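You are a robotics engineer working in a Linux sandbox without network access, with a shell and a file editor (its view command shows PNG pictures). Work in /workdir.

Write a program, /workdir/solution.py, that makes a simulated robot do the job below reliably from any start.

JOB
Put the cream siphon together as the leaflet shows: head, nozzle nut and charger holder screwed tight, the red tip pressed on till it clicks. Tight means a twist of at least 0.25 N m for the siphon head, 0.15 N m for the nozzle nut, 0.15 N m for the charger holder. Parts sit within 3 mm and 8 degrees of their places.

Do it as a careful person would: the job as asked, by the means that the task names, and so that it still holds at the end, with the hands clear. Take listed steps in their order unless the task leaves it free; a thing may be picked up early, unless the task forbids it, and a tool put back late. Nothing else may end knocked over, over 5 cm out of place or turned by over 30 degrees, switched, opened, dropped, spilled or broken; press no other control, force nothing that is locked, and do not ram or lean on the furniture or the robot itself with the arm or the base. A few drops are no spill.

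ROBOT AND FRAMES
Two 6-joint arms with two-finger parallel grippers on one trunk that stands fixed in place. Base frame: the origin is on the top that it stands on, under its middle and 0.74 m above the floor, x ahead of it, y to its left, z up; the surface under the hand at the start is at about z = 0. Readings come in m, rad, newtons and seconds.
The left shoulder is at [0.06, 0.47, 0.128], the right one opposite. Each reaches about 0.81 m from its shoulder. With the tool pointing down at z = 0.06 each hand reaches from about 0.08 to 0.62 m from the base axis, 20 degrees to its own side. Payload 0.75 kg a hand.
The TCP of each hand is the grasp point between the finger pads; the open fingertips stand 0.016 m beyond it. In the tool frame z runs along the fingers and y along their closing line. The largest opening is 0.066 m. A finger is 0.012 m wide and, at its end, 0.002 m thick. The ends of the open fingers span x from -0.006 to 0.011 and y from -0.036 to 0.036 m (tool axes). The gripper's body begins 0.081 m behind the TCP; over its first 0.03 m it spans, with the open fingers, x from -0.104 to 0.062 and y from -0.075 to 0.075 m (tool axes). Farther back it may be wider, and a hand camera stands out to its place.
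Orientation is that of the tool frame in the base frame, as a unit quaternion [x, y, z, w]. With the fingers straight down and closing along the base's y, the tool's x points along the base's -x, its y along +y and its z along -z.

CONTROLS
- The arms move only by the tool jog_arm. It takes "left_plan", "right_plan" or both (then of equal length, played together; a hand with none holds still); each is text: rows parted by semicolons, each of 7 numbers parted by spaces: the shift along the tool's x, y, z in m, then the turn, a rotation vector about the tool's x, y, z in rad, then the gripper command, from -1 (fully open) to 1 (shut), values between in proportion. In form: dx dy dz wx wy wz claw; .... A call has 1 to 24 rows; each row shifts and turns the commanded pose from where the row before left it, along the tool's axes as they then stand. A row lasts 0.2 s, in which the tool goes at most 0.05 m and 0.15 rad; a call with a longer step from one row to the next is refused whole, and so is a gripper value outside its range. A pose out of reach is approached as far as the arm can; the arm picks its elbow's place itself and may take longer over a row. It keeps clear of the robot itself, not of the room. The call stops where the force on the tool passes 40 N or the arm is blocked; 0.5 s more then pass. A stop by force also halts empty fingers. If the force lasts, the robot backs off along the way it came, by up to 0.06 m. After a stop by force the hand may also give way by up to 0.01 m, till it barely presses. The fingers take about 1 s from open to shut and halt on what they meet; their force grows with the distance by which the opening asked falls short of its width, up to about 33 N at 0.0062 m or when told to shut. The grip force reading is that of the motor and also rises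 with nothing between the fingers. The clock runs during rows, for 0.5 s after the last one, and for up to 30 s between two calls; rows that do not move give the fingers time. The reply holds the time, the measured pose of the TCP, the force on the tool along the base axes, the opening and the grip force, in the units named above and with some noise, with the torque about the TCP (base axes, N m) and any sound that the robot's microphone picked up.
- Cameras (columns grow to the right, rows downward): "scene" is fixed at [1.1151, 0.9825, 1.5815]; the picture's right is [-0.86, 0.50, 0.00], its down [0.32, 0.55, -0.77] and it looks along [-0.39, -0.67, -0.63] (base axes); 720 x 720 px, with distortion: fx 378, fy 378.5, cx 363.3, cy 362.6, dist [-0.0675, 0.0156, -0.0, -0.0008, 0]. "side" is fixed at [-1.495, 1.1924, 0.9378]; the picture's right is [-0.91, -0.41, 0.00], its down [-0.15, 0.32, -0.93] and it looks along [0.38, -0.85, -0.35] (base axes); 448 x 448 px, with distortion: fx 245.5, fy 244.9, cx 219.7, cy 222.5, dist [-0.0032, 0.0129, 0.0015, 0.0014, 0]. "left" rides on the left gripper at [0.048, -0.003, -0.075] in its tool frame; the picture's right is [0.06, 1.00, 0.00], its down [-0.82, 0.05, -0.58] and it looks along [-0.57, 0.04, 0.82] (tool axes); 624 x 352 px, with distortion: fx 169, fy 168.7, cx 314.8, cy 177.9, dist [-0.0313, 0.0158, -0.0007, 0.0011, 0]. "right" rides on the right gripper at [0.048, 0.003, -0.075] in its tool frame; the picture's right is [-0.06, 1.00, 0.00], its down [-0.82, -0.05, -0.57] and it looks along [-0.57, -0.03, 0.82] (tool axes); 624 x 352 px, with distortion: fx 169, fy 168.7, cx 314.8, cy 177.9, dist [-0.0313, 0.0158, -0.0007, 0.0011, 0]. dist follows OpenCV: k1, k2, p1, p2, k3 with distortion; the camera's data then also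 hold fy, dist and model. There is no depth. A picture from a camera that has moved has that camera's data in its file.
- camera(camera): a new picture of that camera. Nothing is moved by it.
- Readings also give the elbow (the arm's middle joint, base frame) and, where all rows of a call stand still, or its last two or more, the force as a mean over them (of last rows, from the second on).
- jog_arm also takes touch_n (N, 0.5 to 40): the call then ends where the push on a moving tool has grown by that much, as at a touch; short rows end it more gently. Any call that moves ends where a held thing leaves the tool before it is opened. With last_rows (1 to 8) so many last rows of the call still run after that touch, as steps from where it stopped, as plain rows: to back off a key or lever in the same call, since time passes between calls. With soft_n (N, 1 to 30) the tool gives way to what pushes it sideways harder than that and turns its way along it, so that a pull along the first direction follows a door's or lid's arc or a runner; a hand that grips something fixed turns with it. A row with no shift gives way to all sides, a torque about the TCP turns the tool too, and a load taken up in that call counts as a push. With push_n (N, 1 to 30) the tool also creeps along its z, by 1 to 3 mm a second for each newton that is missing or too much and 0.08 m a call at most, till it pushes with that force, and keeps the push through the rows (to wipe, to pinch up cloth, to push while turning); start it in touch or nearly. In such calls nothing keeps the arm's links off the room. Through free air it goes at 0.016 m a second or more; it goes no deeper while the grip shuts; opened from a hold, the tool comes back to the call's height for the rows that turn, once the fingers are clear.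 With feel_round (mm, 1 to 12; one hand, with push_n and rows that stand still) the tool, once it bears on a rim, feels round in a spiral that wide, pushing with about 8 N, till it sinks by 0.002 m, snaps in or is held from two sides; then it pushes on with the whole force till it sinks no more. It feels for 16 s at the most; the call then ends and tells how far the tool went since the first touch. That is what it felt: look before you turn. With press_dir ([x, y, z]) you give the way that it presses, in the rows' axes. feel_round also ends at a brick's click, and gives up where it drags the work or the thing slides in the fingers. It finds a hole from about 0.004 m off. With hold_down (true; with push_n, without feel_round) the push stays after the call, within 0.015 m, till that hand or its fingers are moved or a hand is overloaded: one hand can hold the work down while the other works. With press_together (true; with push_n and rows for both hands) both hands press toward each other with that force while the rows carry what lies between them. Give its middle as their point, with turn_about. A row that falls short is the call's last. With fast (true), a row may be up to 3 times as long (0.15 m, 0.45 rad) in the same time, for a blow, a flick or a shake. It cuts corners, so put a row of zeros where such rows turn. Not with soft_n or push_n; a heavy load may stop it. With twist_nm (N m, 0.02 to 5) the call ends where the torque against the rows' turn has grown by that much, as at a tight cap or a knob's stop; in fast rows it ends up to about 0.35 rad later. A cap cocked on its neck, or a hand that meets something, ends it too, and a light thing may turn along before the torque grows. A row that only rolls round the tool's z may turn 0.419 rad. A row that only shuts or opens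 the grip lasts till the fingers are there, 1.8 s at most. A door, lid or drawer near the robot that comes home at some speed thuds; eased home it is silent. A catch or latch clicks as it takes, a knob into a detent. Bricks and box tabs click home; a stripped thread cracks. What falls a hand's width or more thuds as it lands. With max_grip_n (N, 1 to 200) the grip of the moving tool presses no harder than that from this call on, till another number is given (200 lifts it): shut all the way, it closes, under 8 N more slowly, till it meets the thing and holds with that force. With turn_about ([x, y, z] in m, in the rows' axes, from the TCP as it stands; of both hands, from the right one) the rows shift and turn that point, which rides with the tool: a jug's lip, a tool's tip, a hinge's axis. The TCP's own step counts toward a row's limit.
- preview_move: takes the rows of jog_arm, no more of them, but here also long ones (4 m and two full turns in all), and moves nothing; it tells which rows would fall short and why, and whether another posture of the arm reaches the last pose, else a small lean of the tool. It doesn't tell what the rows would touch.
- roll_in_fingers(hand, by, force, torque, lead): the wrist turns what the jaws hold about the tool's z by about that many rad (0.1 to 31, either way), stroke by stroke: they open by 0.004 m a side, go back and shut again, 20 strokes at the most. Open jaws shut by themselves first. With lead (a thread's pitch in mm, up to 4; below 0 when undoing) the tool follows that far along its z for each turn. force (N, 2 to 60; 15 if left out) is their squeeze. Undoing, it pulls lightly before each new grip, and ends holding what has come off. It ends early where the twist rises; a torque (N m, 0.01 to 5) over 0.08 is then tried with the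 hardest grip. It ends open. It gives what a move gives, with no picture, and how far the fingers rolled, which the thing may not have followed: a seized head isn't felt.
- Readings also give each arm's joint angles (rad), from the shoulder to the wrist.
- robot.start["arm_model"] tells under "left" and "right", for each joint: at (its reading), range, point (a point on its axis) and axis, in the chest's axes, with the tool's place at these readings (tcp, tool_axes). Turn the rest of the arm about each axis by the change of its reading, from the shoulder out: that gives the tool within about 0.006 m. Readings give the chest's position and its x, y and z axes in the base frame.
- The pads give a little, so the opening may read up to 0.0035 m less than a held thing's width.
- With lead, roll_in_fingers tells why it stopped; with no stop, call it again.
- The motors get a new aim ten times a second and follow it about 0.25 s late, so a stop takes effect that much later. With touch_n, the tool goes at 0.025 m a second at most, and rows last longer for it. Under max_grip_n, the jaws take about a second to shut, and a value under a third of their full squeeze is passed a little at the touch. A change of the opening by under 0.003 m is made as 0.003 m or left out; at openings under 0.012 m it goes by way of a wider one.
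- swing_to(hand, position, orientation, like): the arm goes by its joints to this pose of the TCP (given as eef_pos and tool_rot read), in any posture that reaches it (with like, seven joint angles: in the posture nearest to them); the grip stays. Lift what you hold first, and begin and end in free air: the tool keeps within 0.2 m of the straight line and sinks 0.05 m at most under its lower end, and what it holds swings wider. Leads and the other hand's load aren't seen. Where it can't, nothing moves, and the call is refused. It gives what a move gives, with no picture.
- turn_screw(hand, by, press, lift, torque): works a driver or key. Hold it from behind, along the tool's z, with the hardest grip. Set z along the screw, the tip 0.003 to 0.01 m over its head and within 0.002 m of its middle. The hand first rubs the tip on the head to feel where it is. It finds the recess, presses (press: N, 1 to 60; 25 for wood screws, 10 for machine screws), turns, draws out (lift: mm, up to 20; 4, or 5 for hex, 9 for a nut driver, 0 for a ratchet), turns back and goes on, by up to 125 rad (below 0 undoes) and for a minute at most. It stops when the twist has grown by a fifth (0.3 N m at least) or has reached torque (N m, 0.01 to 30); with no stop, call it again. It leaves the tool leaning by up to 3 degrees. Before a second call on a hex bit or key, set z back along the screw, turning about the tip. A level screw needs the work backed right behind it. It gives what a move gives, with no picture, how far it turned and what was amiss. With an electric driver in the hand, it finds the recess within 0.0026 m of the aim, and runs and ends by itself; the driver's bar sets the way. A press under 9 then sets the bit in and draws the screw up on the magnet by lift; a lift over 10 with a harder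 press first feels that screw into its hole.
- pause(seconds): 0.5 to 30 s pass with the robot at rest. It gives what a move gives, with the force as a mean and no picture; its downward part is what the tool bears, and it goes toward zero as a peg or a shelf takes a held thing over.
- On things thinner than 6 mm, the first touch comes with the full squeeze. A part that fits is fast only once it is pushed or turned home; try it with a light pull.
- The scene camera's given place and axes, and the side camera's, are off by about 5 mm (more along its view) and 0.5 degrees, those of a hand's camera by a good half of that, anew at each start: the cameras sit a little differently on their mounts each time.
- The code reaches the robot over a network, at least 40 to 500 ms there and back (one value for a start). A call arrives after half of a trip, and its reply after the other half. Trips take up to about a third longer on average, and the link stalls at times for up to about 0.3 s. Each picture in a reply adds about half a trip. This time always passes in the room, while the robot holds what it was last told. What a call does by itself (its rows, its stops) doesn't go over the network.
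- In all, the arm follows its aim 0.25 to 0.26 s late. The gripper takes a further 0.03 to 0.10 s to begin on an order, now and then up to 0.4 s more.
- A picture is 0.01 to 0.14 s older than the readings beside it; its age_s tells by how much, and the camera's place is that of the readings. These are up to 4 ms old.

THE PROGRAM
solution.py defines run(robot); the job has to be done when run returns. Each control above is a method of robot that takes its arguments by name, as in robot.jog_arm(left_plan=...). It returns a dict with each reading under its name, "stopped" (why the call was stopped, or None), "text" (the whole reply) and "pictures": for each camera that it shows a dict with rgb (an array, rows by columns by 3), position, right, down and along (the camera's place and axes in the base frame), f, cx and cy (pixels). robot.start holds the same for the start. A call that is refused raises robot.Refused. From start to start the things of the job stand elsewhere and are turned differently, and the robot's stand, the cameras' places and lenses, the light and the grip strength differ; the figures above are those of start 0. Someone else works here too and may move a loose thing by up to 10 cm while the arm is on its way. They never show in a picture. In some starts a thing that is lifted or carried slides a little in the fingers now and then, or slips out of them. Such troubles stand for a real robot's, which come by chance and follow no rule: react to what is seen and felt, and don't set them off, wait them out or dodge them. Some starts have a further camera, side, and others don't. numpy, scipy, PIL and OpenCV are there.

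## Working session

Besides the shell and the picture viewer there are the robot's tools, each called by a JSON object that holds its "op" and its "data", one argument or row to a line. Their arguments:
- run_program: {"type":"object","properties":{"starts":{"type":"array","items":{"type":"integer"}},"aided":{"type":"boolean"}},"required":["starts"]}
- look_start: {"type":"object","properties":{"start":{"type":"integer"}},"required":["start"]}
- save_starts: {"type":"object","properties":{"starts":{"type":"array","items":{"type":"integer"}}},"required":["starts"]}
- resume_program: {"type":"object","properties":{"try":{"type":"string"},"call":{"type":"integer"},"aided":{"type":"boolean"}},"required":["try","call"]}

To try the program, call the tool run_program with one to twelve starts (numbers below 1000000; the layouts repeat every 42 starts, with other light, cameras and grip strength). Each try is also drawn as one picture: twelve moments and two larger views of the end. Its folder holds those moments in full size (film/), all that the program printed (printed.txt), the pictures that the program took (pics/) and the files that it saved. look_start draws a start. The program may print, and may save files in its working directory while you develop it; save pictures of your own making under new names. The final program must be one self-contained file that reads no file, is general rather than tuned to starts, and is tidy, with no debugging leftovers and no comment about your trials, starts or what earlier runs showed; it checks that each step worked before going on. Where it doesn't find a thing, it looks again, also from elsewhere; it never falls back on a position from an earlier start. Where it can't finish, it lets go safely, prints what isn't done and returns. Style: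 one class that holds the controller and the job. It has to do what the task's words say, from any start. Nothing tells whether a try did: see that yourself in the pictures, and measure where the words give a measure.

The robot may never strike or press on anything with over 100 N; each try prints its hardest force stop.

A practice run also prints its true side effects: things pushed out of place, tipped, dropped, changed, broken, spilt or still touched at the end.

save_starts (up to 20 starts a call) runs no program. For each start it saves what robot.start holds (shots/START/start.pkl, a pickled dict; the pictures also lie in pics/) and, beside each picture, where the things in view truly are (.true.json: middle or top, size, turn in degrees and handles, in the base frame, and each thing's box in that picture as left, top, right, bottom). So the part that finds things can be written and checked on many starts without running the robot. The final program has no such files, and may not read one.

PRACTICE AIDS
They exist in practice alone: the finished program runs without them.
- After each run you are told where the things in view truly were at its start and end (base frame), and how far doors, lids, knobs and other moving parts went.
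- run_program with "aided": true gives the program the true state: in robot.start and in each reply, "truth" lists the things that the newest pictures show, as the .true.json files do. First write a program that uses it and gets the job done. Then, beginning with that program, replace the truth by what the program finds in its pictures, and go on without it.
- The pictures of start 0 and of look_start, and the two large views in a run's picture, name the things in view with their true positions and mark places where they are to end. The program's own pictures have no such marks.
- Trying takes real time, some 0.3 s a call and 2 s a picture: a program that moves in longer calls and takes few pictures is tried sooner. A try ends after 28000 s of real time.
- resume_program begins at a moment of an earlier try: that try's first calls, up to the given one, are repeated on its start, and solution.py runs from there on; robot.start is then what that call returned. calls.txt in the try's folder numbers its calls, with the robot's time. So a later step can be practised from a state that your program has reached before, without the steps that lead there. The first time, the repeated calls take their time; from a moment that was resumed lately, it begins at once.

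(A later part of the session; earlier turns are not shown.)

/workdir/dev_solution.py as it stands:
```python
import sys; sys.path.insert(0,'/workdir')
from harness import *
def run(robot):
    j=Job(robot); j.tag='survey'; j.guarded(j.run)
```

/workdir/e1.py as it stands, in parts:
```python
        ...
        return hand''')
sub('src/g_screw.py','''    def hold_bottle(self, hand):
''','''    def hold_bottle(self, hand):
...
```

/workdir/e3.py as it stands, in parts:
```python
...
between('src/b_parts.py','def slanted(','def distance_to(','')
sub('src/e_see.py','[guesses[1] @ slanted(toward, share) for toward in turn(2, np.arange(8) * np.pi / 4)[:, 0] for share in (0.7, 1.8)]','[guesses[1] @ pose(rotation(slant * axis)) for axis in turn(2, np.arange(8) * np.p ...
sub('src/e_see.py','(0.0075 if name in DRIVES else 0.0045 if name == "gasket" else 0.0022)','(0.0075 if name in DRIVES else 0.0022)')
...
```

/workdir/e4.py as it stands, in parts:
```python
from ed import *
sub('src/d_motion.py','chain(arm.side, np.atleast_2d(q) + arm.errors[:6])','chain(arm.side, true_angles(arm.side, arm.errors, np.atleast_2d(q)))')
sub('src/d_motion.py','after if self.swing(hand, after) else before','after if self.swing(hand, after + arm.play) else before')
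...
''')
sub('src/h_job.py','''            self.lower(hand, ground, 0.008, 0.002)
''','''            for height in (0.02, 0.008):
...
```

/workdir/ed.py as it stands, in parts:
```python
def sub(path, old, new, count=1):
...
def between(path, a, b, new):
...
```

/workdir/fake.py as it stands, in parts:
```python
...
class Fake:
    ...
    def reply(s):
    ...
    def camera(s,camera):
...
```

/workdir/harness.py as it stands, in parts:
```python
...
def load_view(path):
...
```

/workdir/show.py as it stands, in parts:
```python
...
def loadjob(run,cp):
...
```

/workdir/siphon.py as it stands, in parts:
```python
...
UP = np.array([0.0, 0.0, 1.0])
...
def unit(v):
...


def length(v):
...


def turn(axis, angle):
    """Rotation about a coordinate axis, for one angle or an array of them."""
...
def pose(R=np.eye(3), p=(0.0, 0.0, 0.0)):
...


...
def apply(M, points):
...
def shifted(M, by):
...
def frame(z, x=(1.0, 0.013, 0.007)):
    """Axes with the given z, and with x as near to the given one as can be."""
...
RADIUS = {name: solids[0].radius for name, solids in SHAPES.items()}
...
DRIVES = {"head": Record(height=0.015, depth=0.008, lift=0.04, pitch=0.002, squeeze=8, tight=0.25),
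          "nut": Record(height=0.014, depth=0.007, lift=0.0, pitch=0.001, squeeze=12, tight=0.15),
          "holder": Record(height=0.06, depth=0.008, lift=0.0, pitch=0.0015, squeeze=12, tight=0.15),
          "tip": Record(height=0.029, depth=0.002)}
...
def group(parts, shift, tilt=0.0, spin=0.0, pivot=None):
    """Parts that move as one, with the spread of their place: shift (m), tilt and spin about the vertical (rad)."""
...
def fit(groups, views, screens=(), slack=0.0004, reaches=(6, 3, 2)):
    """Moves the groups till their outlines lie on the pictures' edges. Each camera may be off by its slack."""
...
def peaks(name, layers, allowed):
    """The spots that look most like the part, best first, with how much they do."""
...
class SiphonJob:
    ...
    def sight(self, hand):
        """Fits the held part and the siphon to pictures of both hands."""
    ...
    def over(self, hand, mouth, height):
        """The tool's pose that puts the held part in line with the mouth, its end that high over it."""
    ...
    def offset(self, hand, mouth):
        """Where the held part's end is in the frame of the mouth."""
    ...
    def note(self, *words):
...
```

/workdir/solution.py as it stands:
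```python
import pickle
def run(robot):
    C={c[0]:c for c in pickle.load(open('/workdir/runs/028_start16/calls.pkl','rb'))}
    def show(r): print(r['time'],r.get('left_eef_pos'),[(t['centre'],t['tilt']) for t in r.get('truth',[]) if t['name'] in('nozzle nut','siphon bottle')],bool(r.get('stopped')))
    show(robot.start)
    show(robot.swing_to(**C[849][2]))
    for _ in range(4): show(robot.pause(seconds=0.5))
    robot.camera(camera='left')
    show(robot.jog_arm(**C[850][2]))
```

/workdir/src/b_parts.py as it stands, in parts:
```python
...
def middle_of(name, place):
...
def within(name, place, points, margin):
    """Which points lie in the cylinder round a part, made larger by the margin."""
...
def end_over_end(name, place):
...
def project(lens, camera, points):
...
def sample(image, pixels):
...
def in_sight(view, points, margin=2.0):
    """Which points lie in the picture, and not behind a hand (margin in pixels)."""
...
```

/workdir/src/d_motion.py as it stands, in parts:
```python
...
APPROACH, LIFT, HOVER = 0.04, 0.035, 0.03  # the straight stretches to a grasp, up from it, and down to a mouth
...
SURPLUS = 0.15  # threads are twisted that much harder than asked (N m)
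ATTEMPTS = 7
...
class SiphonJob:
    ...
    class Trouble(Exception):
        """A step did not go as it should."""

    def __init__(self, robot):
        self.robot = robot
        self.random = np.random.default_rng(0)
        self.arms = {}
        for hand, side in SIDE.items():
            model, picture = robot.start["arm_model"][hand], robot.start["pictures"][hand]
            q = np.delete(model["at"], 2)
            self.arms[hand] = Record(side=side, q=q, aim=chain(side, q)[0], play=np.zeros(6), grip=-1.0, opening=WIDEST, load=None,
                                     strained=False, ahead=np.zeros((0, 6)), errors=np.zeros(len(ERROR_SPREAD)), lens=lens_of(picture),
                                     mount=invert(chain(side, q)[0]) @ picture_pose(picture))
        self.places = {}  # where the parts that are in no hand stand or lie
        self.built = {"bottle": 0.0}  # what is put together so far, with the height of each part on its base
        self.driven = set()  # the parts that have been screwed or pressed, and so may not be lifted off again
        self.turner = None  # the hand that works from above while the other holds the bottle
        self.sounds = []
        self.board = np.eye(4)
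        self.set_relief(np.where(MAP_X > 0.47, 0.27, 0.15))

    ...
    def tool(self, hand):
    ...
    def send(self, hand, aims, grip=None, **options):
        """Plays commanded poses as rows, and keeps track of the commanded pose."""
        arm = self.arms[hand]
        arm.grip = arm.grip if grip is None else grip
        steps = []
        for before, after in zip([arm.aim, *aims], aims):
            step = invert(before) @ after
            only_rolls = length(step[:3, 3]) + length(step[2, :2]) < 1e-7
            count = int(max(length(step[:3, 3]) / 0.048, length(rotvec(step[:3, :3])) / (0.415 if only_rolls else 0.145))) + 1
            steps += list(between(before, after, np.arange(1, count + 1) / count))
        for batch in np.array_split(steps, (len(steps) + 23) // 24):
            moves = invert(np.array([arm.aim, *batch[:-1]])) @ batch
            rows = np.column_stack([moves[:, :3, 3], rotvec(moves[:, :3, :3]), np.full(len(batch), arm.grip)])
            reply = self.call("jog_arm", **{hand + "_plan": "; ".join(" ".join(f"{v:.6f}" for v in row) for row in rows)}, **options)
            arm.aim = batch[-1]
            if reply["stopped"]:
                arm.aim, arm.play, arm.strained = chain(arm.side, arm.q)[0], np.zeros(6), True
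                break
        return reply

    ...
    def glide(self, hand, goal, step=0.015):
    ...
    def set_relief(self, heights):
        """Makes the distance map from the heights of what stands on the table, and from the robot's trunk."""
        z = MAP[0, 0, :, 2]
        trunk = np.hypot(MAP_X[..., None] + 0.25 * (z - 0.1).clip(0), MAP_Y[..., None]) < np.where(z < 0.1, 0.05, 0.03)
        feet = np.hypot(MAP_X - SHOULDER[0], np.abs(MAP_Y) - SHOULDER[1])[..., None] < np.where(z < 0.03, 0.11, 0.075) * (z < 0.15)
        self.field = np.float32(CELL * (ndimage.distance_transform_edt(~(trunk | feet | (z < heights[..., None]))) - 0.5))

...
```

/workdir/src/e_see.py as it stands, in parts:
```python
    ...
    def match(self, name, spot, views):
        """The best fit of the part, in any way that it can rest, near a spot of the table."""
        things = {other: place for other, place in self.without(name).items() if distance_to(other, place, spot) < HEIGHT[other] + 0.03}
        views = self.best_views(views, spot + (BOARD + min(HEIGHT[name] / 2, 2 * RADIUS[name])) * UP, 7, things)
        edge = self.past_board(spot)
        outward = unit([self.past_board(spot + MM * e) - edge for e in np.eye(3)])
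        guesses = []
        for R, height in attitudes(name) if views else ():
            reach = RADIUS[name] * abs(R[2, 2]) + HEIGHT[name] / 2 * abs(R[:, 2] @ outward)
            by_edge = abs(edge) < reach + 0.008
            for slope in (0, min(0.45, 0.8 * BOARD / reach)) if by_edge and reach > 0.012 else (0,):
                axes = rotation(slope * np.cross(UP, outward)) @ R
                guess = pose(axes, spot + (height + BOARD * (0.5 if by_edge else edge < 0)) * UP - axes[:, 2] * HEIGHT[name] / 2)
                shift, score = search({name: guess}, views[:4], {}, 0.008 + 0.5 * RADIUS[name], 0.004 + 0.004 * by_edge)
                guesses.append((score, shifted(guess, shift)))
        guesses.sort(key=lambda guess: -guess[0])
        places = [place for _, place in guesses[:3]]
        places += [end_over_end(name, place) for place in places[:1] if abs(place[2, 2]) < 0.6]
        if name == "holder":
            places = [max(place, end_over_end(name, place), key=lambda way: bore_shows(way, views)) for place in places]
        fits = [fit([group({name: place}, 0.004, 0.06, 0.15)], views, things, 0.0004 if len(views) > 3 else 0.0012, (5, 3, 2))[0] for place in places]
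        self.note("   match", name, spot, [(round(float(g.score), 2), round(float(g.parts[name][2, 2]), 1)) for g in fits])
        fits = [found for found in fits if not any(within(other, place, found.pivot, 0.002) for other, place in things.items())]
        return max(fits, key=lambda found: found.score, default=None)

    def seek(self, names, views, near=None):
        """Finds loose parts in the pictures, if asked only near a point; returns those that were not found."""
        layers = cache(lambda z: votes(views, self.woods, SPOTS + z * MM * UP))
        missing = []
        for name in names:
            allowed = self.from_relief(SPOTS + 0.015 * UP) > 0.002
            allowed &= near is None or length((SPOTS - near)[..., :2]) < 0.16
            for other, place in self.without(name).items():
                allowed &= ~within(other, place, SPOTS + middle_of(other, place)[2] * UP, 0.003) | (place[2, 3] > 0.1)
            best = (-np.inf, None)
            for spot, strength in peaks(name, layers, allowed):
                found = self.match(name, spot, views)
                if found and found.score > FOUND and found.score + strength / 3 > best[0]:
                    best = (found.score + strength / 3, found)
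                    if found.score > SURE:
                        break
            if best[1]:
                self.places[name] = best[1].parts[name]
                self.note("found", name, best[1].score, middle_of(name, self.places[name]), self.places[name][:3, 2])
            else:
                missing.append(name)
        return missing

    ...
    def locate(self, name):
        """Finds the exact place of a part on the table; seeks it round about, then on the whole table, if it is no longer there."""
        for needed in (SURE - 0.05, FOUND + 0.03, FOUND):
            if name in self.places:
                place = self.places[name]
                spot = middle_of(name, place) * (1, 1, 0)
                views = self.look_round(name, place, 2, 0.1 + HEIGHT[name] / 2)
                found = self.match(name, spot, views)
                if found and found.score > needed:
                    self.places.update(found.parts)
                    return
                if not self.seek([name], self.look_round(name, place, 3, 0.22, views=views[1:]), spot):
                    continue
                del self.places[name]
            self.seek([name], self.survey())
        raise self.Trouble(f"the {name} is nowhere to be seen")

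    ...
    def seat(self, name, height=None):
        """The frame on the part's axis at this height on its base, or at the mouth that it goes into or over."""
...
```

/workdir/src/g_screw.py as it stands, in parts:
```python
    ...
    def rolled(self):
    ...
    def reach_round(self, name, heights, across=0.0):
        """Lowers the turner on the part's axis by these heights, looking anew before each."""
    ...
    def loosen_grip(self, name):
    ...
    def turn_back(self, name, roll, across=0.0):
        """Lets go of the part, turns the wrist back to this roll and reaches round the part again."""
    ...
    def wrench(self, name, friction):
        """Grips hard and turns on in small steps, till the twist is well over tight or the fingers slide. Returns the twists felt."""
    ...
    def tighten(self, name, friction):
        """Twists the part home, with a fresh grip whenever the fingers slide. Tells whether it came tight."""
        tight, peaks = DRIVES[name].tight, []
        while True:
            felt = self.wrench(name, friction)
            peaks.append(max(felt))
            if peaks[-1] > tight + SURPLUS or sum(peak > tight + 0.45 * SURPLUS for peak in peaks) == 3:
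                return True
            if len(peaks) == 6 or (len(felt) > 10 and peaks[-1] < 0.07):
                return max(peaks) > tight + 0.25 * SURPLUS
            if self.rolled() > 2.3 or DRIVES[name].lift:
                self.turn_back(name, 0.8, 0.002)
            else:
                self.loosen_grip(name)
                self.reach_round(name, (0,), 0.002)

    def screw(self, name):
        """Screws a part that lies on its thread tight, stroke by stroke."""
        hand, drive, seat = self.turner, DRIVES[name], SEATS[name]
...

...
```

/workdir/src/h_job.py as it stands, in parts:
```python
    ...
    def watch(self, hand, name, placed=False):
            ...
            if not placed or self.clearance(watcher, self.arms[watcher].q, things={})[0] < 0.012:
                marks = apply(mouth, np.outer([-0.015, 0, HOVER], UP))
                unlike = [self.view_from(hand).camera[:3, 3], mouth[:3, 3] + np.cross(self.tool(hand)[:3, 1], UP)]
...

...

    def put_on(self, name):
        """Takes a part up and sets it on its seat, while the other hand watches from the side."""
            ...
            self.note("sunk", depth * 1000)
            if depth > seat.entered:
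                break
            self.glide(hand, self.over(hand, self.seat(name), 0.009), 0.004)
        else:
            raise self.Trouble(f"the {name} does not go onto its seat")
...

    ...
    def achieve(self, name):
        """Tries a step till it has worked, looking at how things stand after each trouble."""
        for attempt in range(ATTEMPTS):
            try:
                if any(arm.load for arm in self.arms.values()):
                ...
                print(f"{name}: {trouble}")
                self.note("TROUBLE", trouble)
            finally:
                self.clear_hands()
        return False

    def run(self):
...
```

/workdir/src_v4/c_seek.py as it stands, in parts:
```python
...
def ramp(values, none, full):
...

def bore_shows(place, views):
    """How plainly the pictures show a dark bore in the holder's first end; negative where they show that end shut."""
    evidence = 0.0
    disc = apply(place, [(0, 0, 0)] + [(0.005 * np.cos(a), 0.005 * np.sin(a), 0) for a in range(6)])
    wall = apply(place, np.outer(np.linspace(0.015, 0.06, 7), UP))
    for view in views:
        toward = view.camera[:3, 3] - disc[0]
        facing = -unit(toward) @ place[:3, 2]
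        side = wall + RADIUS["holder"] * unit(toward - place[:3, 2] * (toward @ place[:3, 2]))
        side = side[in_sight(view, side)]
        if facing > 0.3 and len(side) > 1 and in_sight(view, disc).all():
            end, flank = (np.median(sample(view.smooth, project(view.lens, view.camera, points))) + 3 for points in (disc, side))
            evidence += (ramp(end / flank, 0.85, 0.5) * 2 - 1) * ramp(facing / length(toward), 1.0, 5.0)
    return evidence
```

```bash
cd /workdir && cp -r src src_v5 && python - <<'E'
from ed import *
between('src/c_seek.py','def bore_shows',None,'''def bore_shows(place, views):
    """How plainly the pictures show a dark bore in the holder's first end, up to 1; negative where they show that end shut."""
    evidence = 0.0
    disc = apply(place, [(0, 0, 0)] + [(0.005 * np.cos(a), 0.005 * np.sin(a), 0) for a in range(6)])
    wall = turn(2, np.linspace(-0.8, 0.8, 5))[:, None, :, 0] * RADIUS["holder"] + np.outer(np.linspace(0.015, 0.06, 7), UP)
    for view in views:
        toward = view.camera[:3, 3] - disc[0]
        facing = -unit(toward) @ place[:3, 2]
        if facing > 0.3 and in_sight(view, disc).all():
            flanks = apply(pose(frame(place[:3, 2], toward), disc[0]), wall)
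            end, flank = (np.median(sample(view.smooth, project(view.lens, view.camera, lines)), (-2, -1)).min() + 3 for lines in (disc, flanks))
            evidence += (ramp(end / flank, 0.85, 0.5) * 2 - 1) * ramp(facing / length(toward), 1.0, 5.0)
    return np.clip(evidence, -1, 1)


''')
between('src/e_see.py','        guesses.sort(key=lambda guess: -guess[0])','    def seek(','''        places = [place for _, place in sorted(guesses, key=lambda guess: -guess[0])[:3]]
        places += [self.places[name]] if places and name in self.places else []
        best = None
        for _ in range(2):
            for place in places:
                found, = fit([group({name: place}, 0.004, 0.06, 0.15)], views, things, *((0.0004, (5, 3, 2)) if len(views) > 3 else (0.0012, (8, 5, 3, 2))))
                found.merit = found.score + 0.04 * (name == "holder" and bore_shows(found.parts[name], views))
                self.note("   match", name, spot, found.score, found.merit, found.parts[name][:3, 2])
                if not any(within(other, at, found.pivot, 0.002) for other, at in things.items()) and (not best or found.merit > best.merit):
                    best = found
            places = [end_over_end(name, best.parts[name])] if best and abs(best.parts[name][2, 2]) < 0.6 else []
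        return best

''')
sub('src/h_job.py','np.outer([-0.015, 0, HOVER], UP)','np.outer([-0.015, 0, 0.018], UP)')
sub('src/d_motion.py','np.where(z < 0.03, 0.11, 0.075)','np.where(z < 0.03, 0.11, 0.095)')
sub('src/d_motion.py','''            if reply["stopped"]:
                arm.aim, arm.play, arm.strained''','''            reply["stopped"] = reply["stopped"] or "out of reach" in reply["text"]
            if reply["stopped"]:
                arm.aim, arm.play, arm.strained''')
E
./build.sh; cat > t56.py <<'E'
"""match on the two locate views of each part, against the place that was refitted afterwards"""
from show import *
import sys,re
for d in sorted(sum((glob.glob('runs/%s_start*'%a) for a in sys.argv[2:]),[])):
    out=[]
    for name in sys.argv[1].split(','):
        if not os.path.exists(d+'/cp_before_%s.pkl'%name): continue
        j=loadjob(d,'before_'+name); j.note=lambda *a:None
        F=[f for f in sorted(glob.glob(d+'/views/*.pkl')) if int(f[-8:-4])>j.ncall][:3]; V=[load_view(f) for f in F]
        if name not in j.places: continue
        g=j.match(name,middle_of(name,j.places[name])*(1,1,0),V[:2]); P=V[2].places.get(name,j.places[name])
        out.append('%s %.2f d%.0f a%.0f s%.0f'%(name[:3],g.merit,1000*length(middle_of(name,g.parts[name])-middle_of(name,P)),np.degrees(np.arccos(np.clip(P[:3,2]@g.parts[name][:3,2],-1,1))),np.degrees(np.arccos(np.clip(j.places[name][:3,2]@g.parts[name][:3,2],-1,1)))) if g else name+' none')
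    print(d[5:],' | '.join(out),flush=True)
E
(python t56.py piston,nut,charger,holder,tip 024 > /tmp/a.txt &  python t56.py piston,nut,charger,holder,tip 028 022 > /tmp/b.txt; wait); cat /tmp/a.txt /tmp/b.txt
```

```text
024_start1 pis 0.78 d0 a1 s1 | nut 0.62 d0 a0 s2 | cha 0.84 d0 a0 s1 | hol 0.89 d0 a0 s0 | tip 0.73 d0 a0 s2
024_start10 pis 0.64 d0 a2 s1 | nut 0.49 d3 a2 s92 | cha 0.69 d0 a0 s1 | hol 0.82 d1 a176 s2 | tip 0.74 d0 a0 s3
024_start11 
024_start12 pis 0.70 d0 a1 s1 | nut 0.58 d0 a0 s15 | cha 0.70 d0 a0 s0 | hol 0.87 d0 a0 s0 | tip 0.75 d0 a0 s3
024_start13 pis 0.71 d0 a1 s1 | nut 0.55 d0 a0 s6
024_start14 pis 0.75 d0 a0 s3 | nut 0.60 d0 a0 s6 | cha 0.76 d0 a0 s1 | hol 0.85 d2 a7 s2 | tip 0.74 d0 a0 s2
024_start15 pis 0.76 d0 a1 s2 | nut 0.61 d1 a1 s2 | cha 0.83 d0 a0 s0 | hol 0.81 d0 a0 s179 | tip 0.77 d0 a0 s3
024_start5 pis 0.77 d0 a1 s1 | nut 0.58 d0 a0 s4 | cha 0.68 d0 a0 s1 | hol 0.85 d0 a0 s1
024_start6 pis 0.77 d0 a0 s1 | nut 0.61 d0 a0 s1 | cha 0.70 d0 a0 s1 | hol 0.79 d0 a0 s1 | tip 0.79 d0 a0 s1
024_start7 pis 0.82 d0 a1 s0 | nut 0.68 d0 a0 s1 | cha 0.83 d0 a0 s0 | hol 0.40 d28 a131 s131 | tip 0.85 d0 a0 s3
024_start8 pis 0.73 d0 a1 s2
024_start9 pis 0.79 d0 a0 s1 | nut 0.59 d0 a0 s3 | cha 0.80 d0 a0 s1 | hol 0.84 d1 a1 s1 | tip 0.09 d3 a142 s142
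022_start1 pis 0.80 d1 a2 s2 | nut 0.65 d0 a0 s0
022_start2 pis 0.79 d0 a0 s3 | nut 0.59 d0 a0 s2 | cha 0.70 d0 a0 s1 | hol 0.86 d0 a0 s1 | tip 0.82 d0 a0 s1
022_start3 pis 0.79 d0 a0 s2 | nut 0.65 d1 a1 s2 | cha 0.85 d0 a0 s0 | hol 0.84 d0 a0 s1 | tip 0.77 d0 a1 s1
022_start4 pis 0.74 d0 a0 s1 | nut 0.61 d0 a0 s2 | cha 0.77 d0 a0 s1 | hol 0.85 d0 a0 s1 | tip 0.81 d0 a0 s1
028_start11 pis 0.69 d0 a0 s1 | nut 0.60 d0 a0 s1 | cha 0.74 d0 a0 s0 | hol 0.80 d1 a2 s3 | tip 0.71 d0 a0 s1
028_start13 pis 0.73 d0 a0 s1 | nut 0.54 d0 a0 s5 | cha 0.56 d7 a2 s2 | hol 0.84 d1 a180 s179 | tip 0.81 d0 a0 s2
028_start16 pis 0.69 d0 a0 s0 | nut 0.62 d0 a0 s2
028_start17 
028_start18 pis 0.71 d0 a0 s1 | nut 0.52 d0 a0 s1 | cha 0.82 d0 a0 s1 | hol 0.85 d1 a2 s2 | tip 0.84 d0 a0 s1
028_start19 pis 0.77 d0 a0 s1 | nut 0.60 d0 a0 s4 | cha 0.74 d0 a0 s1 | hol 0.80 d1 a2 s2 | tip 0.75 d0 a0 s1
028_start20 
028_start21 pis 0.78 d0 a0 s0 | nut 0.63 d0 a0 s86 | cha 0.81 d0 a0 s1 | hol 0.88 d3 a2 s2 | tip 0.76 d0 a0 s1
028_start22 pis 0.67 d0 a0 s1 | nut 0.62 d0 a0 s2 | cha 0.68 d0 a0 s0 | hol 0.80 d0 a0 s2 | tip 0.78 d0 a0 s3
028_start23 
028_start24 pis 0.77 d0 a0 s1 | nut 0.58 d0 a0 s2 | cha 0.67 d0 a0 s0 | hol 0.88 d0 a0 s4 | tip 0.85 d0 a0 s0
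028_start8 pis 0.72 d0 a0 s1 | nut 0.64 d0 a0 s3 | cha 0.74 d0 a0 s1 | hol 0.80 d1 a179 s180 | tip 0.71 d0 a0 s2
```

```bash
cd /workdir && python - <<'E'
from ed import *
between('src/g_screw.py','        while True:\n            felt = self.wrench','    def screw(','''        while True:
            if self.rolled() > 2.3 or (peaks and DRIVES[name].lift):
                self.turn_back(name, 0.8, 0.002)
            elif not DRIVES[name].lift:
                self.loosen_grip(name)
                self.reach_round(name, (0,), 0.002)
            felt = self.wrench(name, friction)
            peaks.append(max(felt))
            if peaks[-1] > tight + SURPLUS or sum(peak > tight + 0.45 * SURPLUS for peak in peaks) == 3:
                return True
            if len(peaks) == 6 or (len(felt) > 10 and peaks[-1] < 0.07):
                return max(peaks) > tight + 0.25 * SURPLUS

''')
sub('src/h_job.py','''            if depth > seat.entered:
                break
            self.glide(hand, self.over(hand, self.seat(name), 0.009), 0.004)
''','''            if depth > seat.entered and not self.slid_past(hand, name):
                break
            self.glide(hand, shifted(self.tool(hand), (0.009 - self.offset(hand, self.seat(name))[2]) * UP), 0.004)
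''')
sub('src/h_job.py','''    def put_on(self, name):''','''    def slid_past(self, hand, name):
        """Whether a part that goes only a little way on has gone down beside its mouth."""
        if name not in ("nut", "charger", "tip"):
            return False
        self.sight(hand)
        self.note("past", self.offset(hand, self.seat(name)) * 1000)
        return length(self.offset(hand, self.seat(name))[:2]) > 0.0035

    def put_on(self, name):''')
sub('src/d_motion.py','''    def __init__(self, robot):''','''    class Lost(Trouble):
        """A part is not found, however the robot looks for it."""

    def __init__(self, robot):''')
sub('src/e_see.py','raise self.Trouble(f"the {name} is nowhere','raise self.Lost(f"the {name} is nowhere')
sub('src/h_job.py','''        for attempt in range(ATTEMPTS):
''','''        lost = 0
        for attempt in range(ATTEMPTS):
''')
sub('src/h_job.py','''                self.note("TROUBLE", trouble)
''','''                self.note("TROUBLE", trouble)
                lost += isinstance(trouble, self.Lost)
                if lost == 2:
                    break
''')
E
./build.sh && python strip.py && cat strip.py fake.py | head -90
```

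```text
unused in best_views {'self'}
unused in grasps {'self'}
never read: set()
2030 lines, longest 156
"""builds the final solution from siphon.py: drops the notes, and reports unused names"""
import ast,sys,re
src=open('/workdir/siphon.py').read(); lines=src.split('\n'); tree=ast.parse(src); drop=set()
for n in ast.walk(tree):
    if isinstance(n,ast.Expr) and isinstance(n.value,ast.Call) and isinstance(n.value.func,ast.Attribute) and n.value.func.attr in ('note','note_fit'):
        drop|=set(range(n.lineno-1,n.end_lineno))
    if isinstance(n,ast.FunctionDef) and n.name in ('note','note_fit'): drop|=set(range(n.lineno-1,n.end_lineno))
out='\n'.join(l for i,l in enumerate(lines) if i not in drop)
out=re.sub(r'\n{4,}','\n\n\n',out).rstrip()+'\n'
tree=ast.parse(out)
for f in ast.walk(tree):
    if isinstance(f,ast.FunctionDef):
        st={n.id for n in ast.walk(f) if isinstance(n,ast.Name) and isinstance(n.ctx,ast.Store)}|{a.arg for a in f.args.args}
        ld={n.id for n in ast.walk(f) if isinstance(n,ast.Name) and isinstance(n.ctx,ast.Load)}
        if st-ld-{'_'}: print('unused in',f.name,st-ld-{'_'})
loads={n.id for n in ast.walk(tree) if isinstance(n,ast.Name) and isinstance(n.ctx,ast.Load)}|{n.attr for n in ast.walk(tree) if isinstance(n,ast.Attribute) and isinstance(n.ctx,ast.Load)}
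defs={n.name for n in ast.walk(tree) if isinstance(n,(ast.FunctionDef,ast.ClassDef))}|{t.id for n in tree.body if isinstance(n,ast.Assign) for t in ast.walk(n) if isinstance(t,ast.Name) and isinstance(t.ctx,ast.Store)}
defs|={n.attr for n in ast.walk(tree) if isinstance(n,ast.Attribute) and isinstance(n.ctx,ast.Store)}|{(a.asname or a.name) for n in tree.body if isinstance(n,(ast.Import,ast.ImportFrom)) for a in n.names}
defs|={k.arg for n in ast.walk(tree) if isinstance(n,ast.Call) and getattr(n.func,'id','')=='Record' for k in n.keywords if k.arg}
print('never read:',defs-loads-{'__init__'})
print(len(out.split('\n')),'lines, longest',max(map(len,out.split('\n'))))
open(sys.argv[1] if len(sys.argv)>1 else '/workdir/final.py','w').write(out)
"""a kinematic stand-in for the robot, to catch slips in the code without a run"""
from harness import *
class Fake:
    class Refused(Exception): pass
    def __init__(s,n=0):
        from tools import truth
        s.start=pickle.load(open(f'/workdir/shots/{n}/start.pkl','rb')); s.start['truth']=list(truth(n).values())
        s.q={h:np.delete(s.start['arm_model'][h]['at'],2) for h in SIDE}; s.M={h:chain(SIDE[h],s.q[h])[0] for h in SIDE}; s.w={h:0.066 for h in SIDE}; s.t=0
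        s.mount={h:invert(s.M[h])@picture_pose(s.start['pictures'][h]) for h in SIDE}
    def reply(s):
        r={'stopped':None,'text':'','time':s.t}
        for h in SIDE: r.update({h+'_eef_pos':s.M[h][:3,3].tolist(),h+'_joint angles':np.insert(s.q[h],2,0).tolist(),h+'_grip_width':s.w[h],h+'_ft_force':[0,0,0],h+'_moment':[0,0,0]})
        return r
    def jog_arm(s,**k):
        for h in SIDE:
            for row in k.get(h+'_plan','').split(';'):
                if not row: continue
                v=np.array(row.split(),float); assert length(v[:3])<=0.05 and length(v[3:6])<=0.15
                s.M[h]=s.M[h]@pose(rotation(v[3:6]),v[:3]); q=nearest(postures(SIDE[h],s.M[h]),s.q[h]); assert not np.isnan(q).any(); s.q[h]=q; s.w[h]=0.033*(1-v[6]); s.t+=0.2
        s.t+=0.7; return s.reply()
    def camera(s,camera):
        p=dict(s.start['pictures'][camera]); C=s.M[camera]@s.mount[camera]; p.update(position=C[:3,3],right=C[:3,0],down=C[:3,1],along=C[:3,2]); return {'pictures':{camera:p}}
if __name__=='__main__':
    import solution,sys
    r=Fake(int(sys.argv[1])); os.makedirs('/tmp/fake',exist_ok=True); os.chdir('/tmp/fake')
    Dev.calibrate=lambda s,v:np.array([[0.6,0,0.1]]*3)
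    solution.run(r); print(open('log.txt').read())
```

```bash
cd /workdir && cp dev_solution.py solution.py
```

```text
(no output)
```

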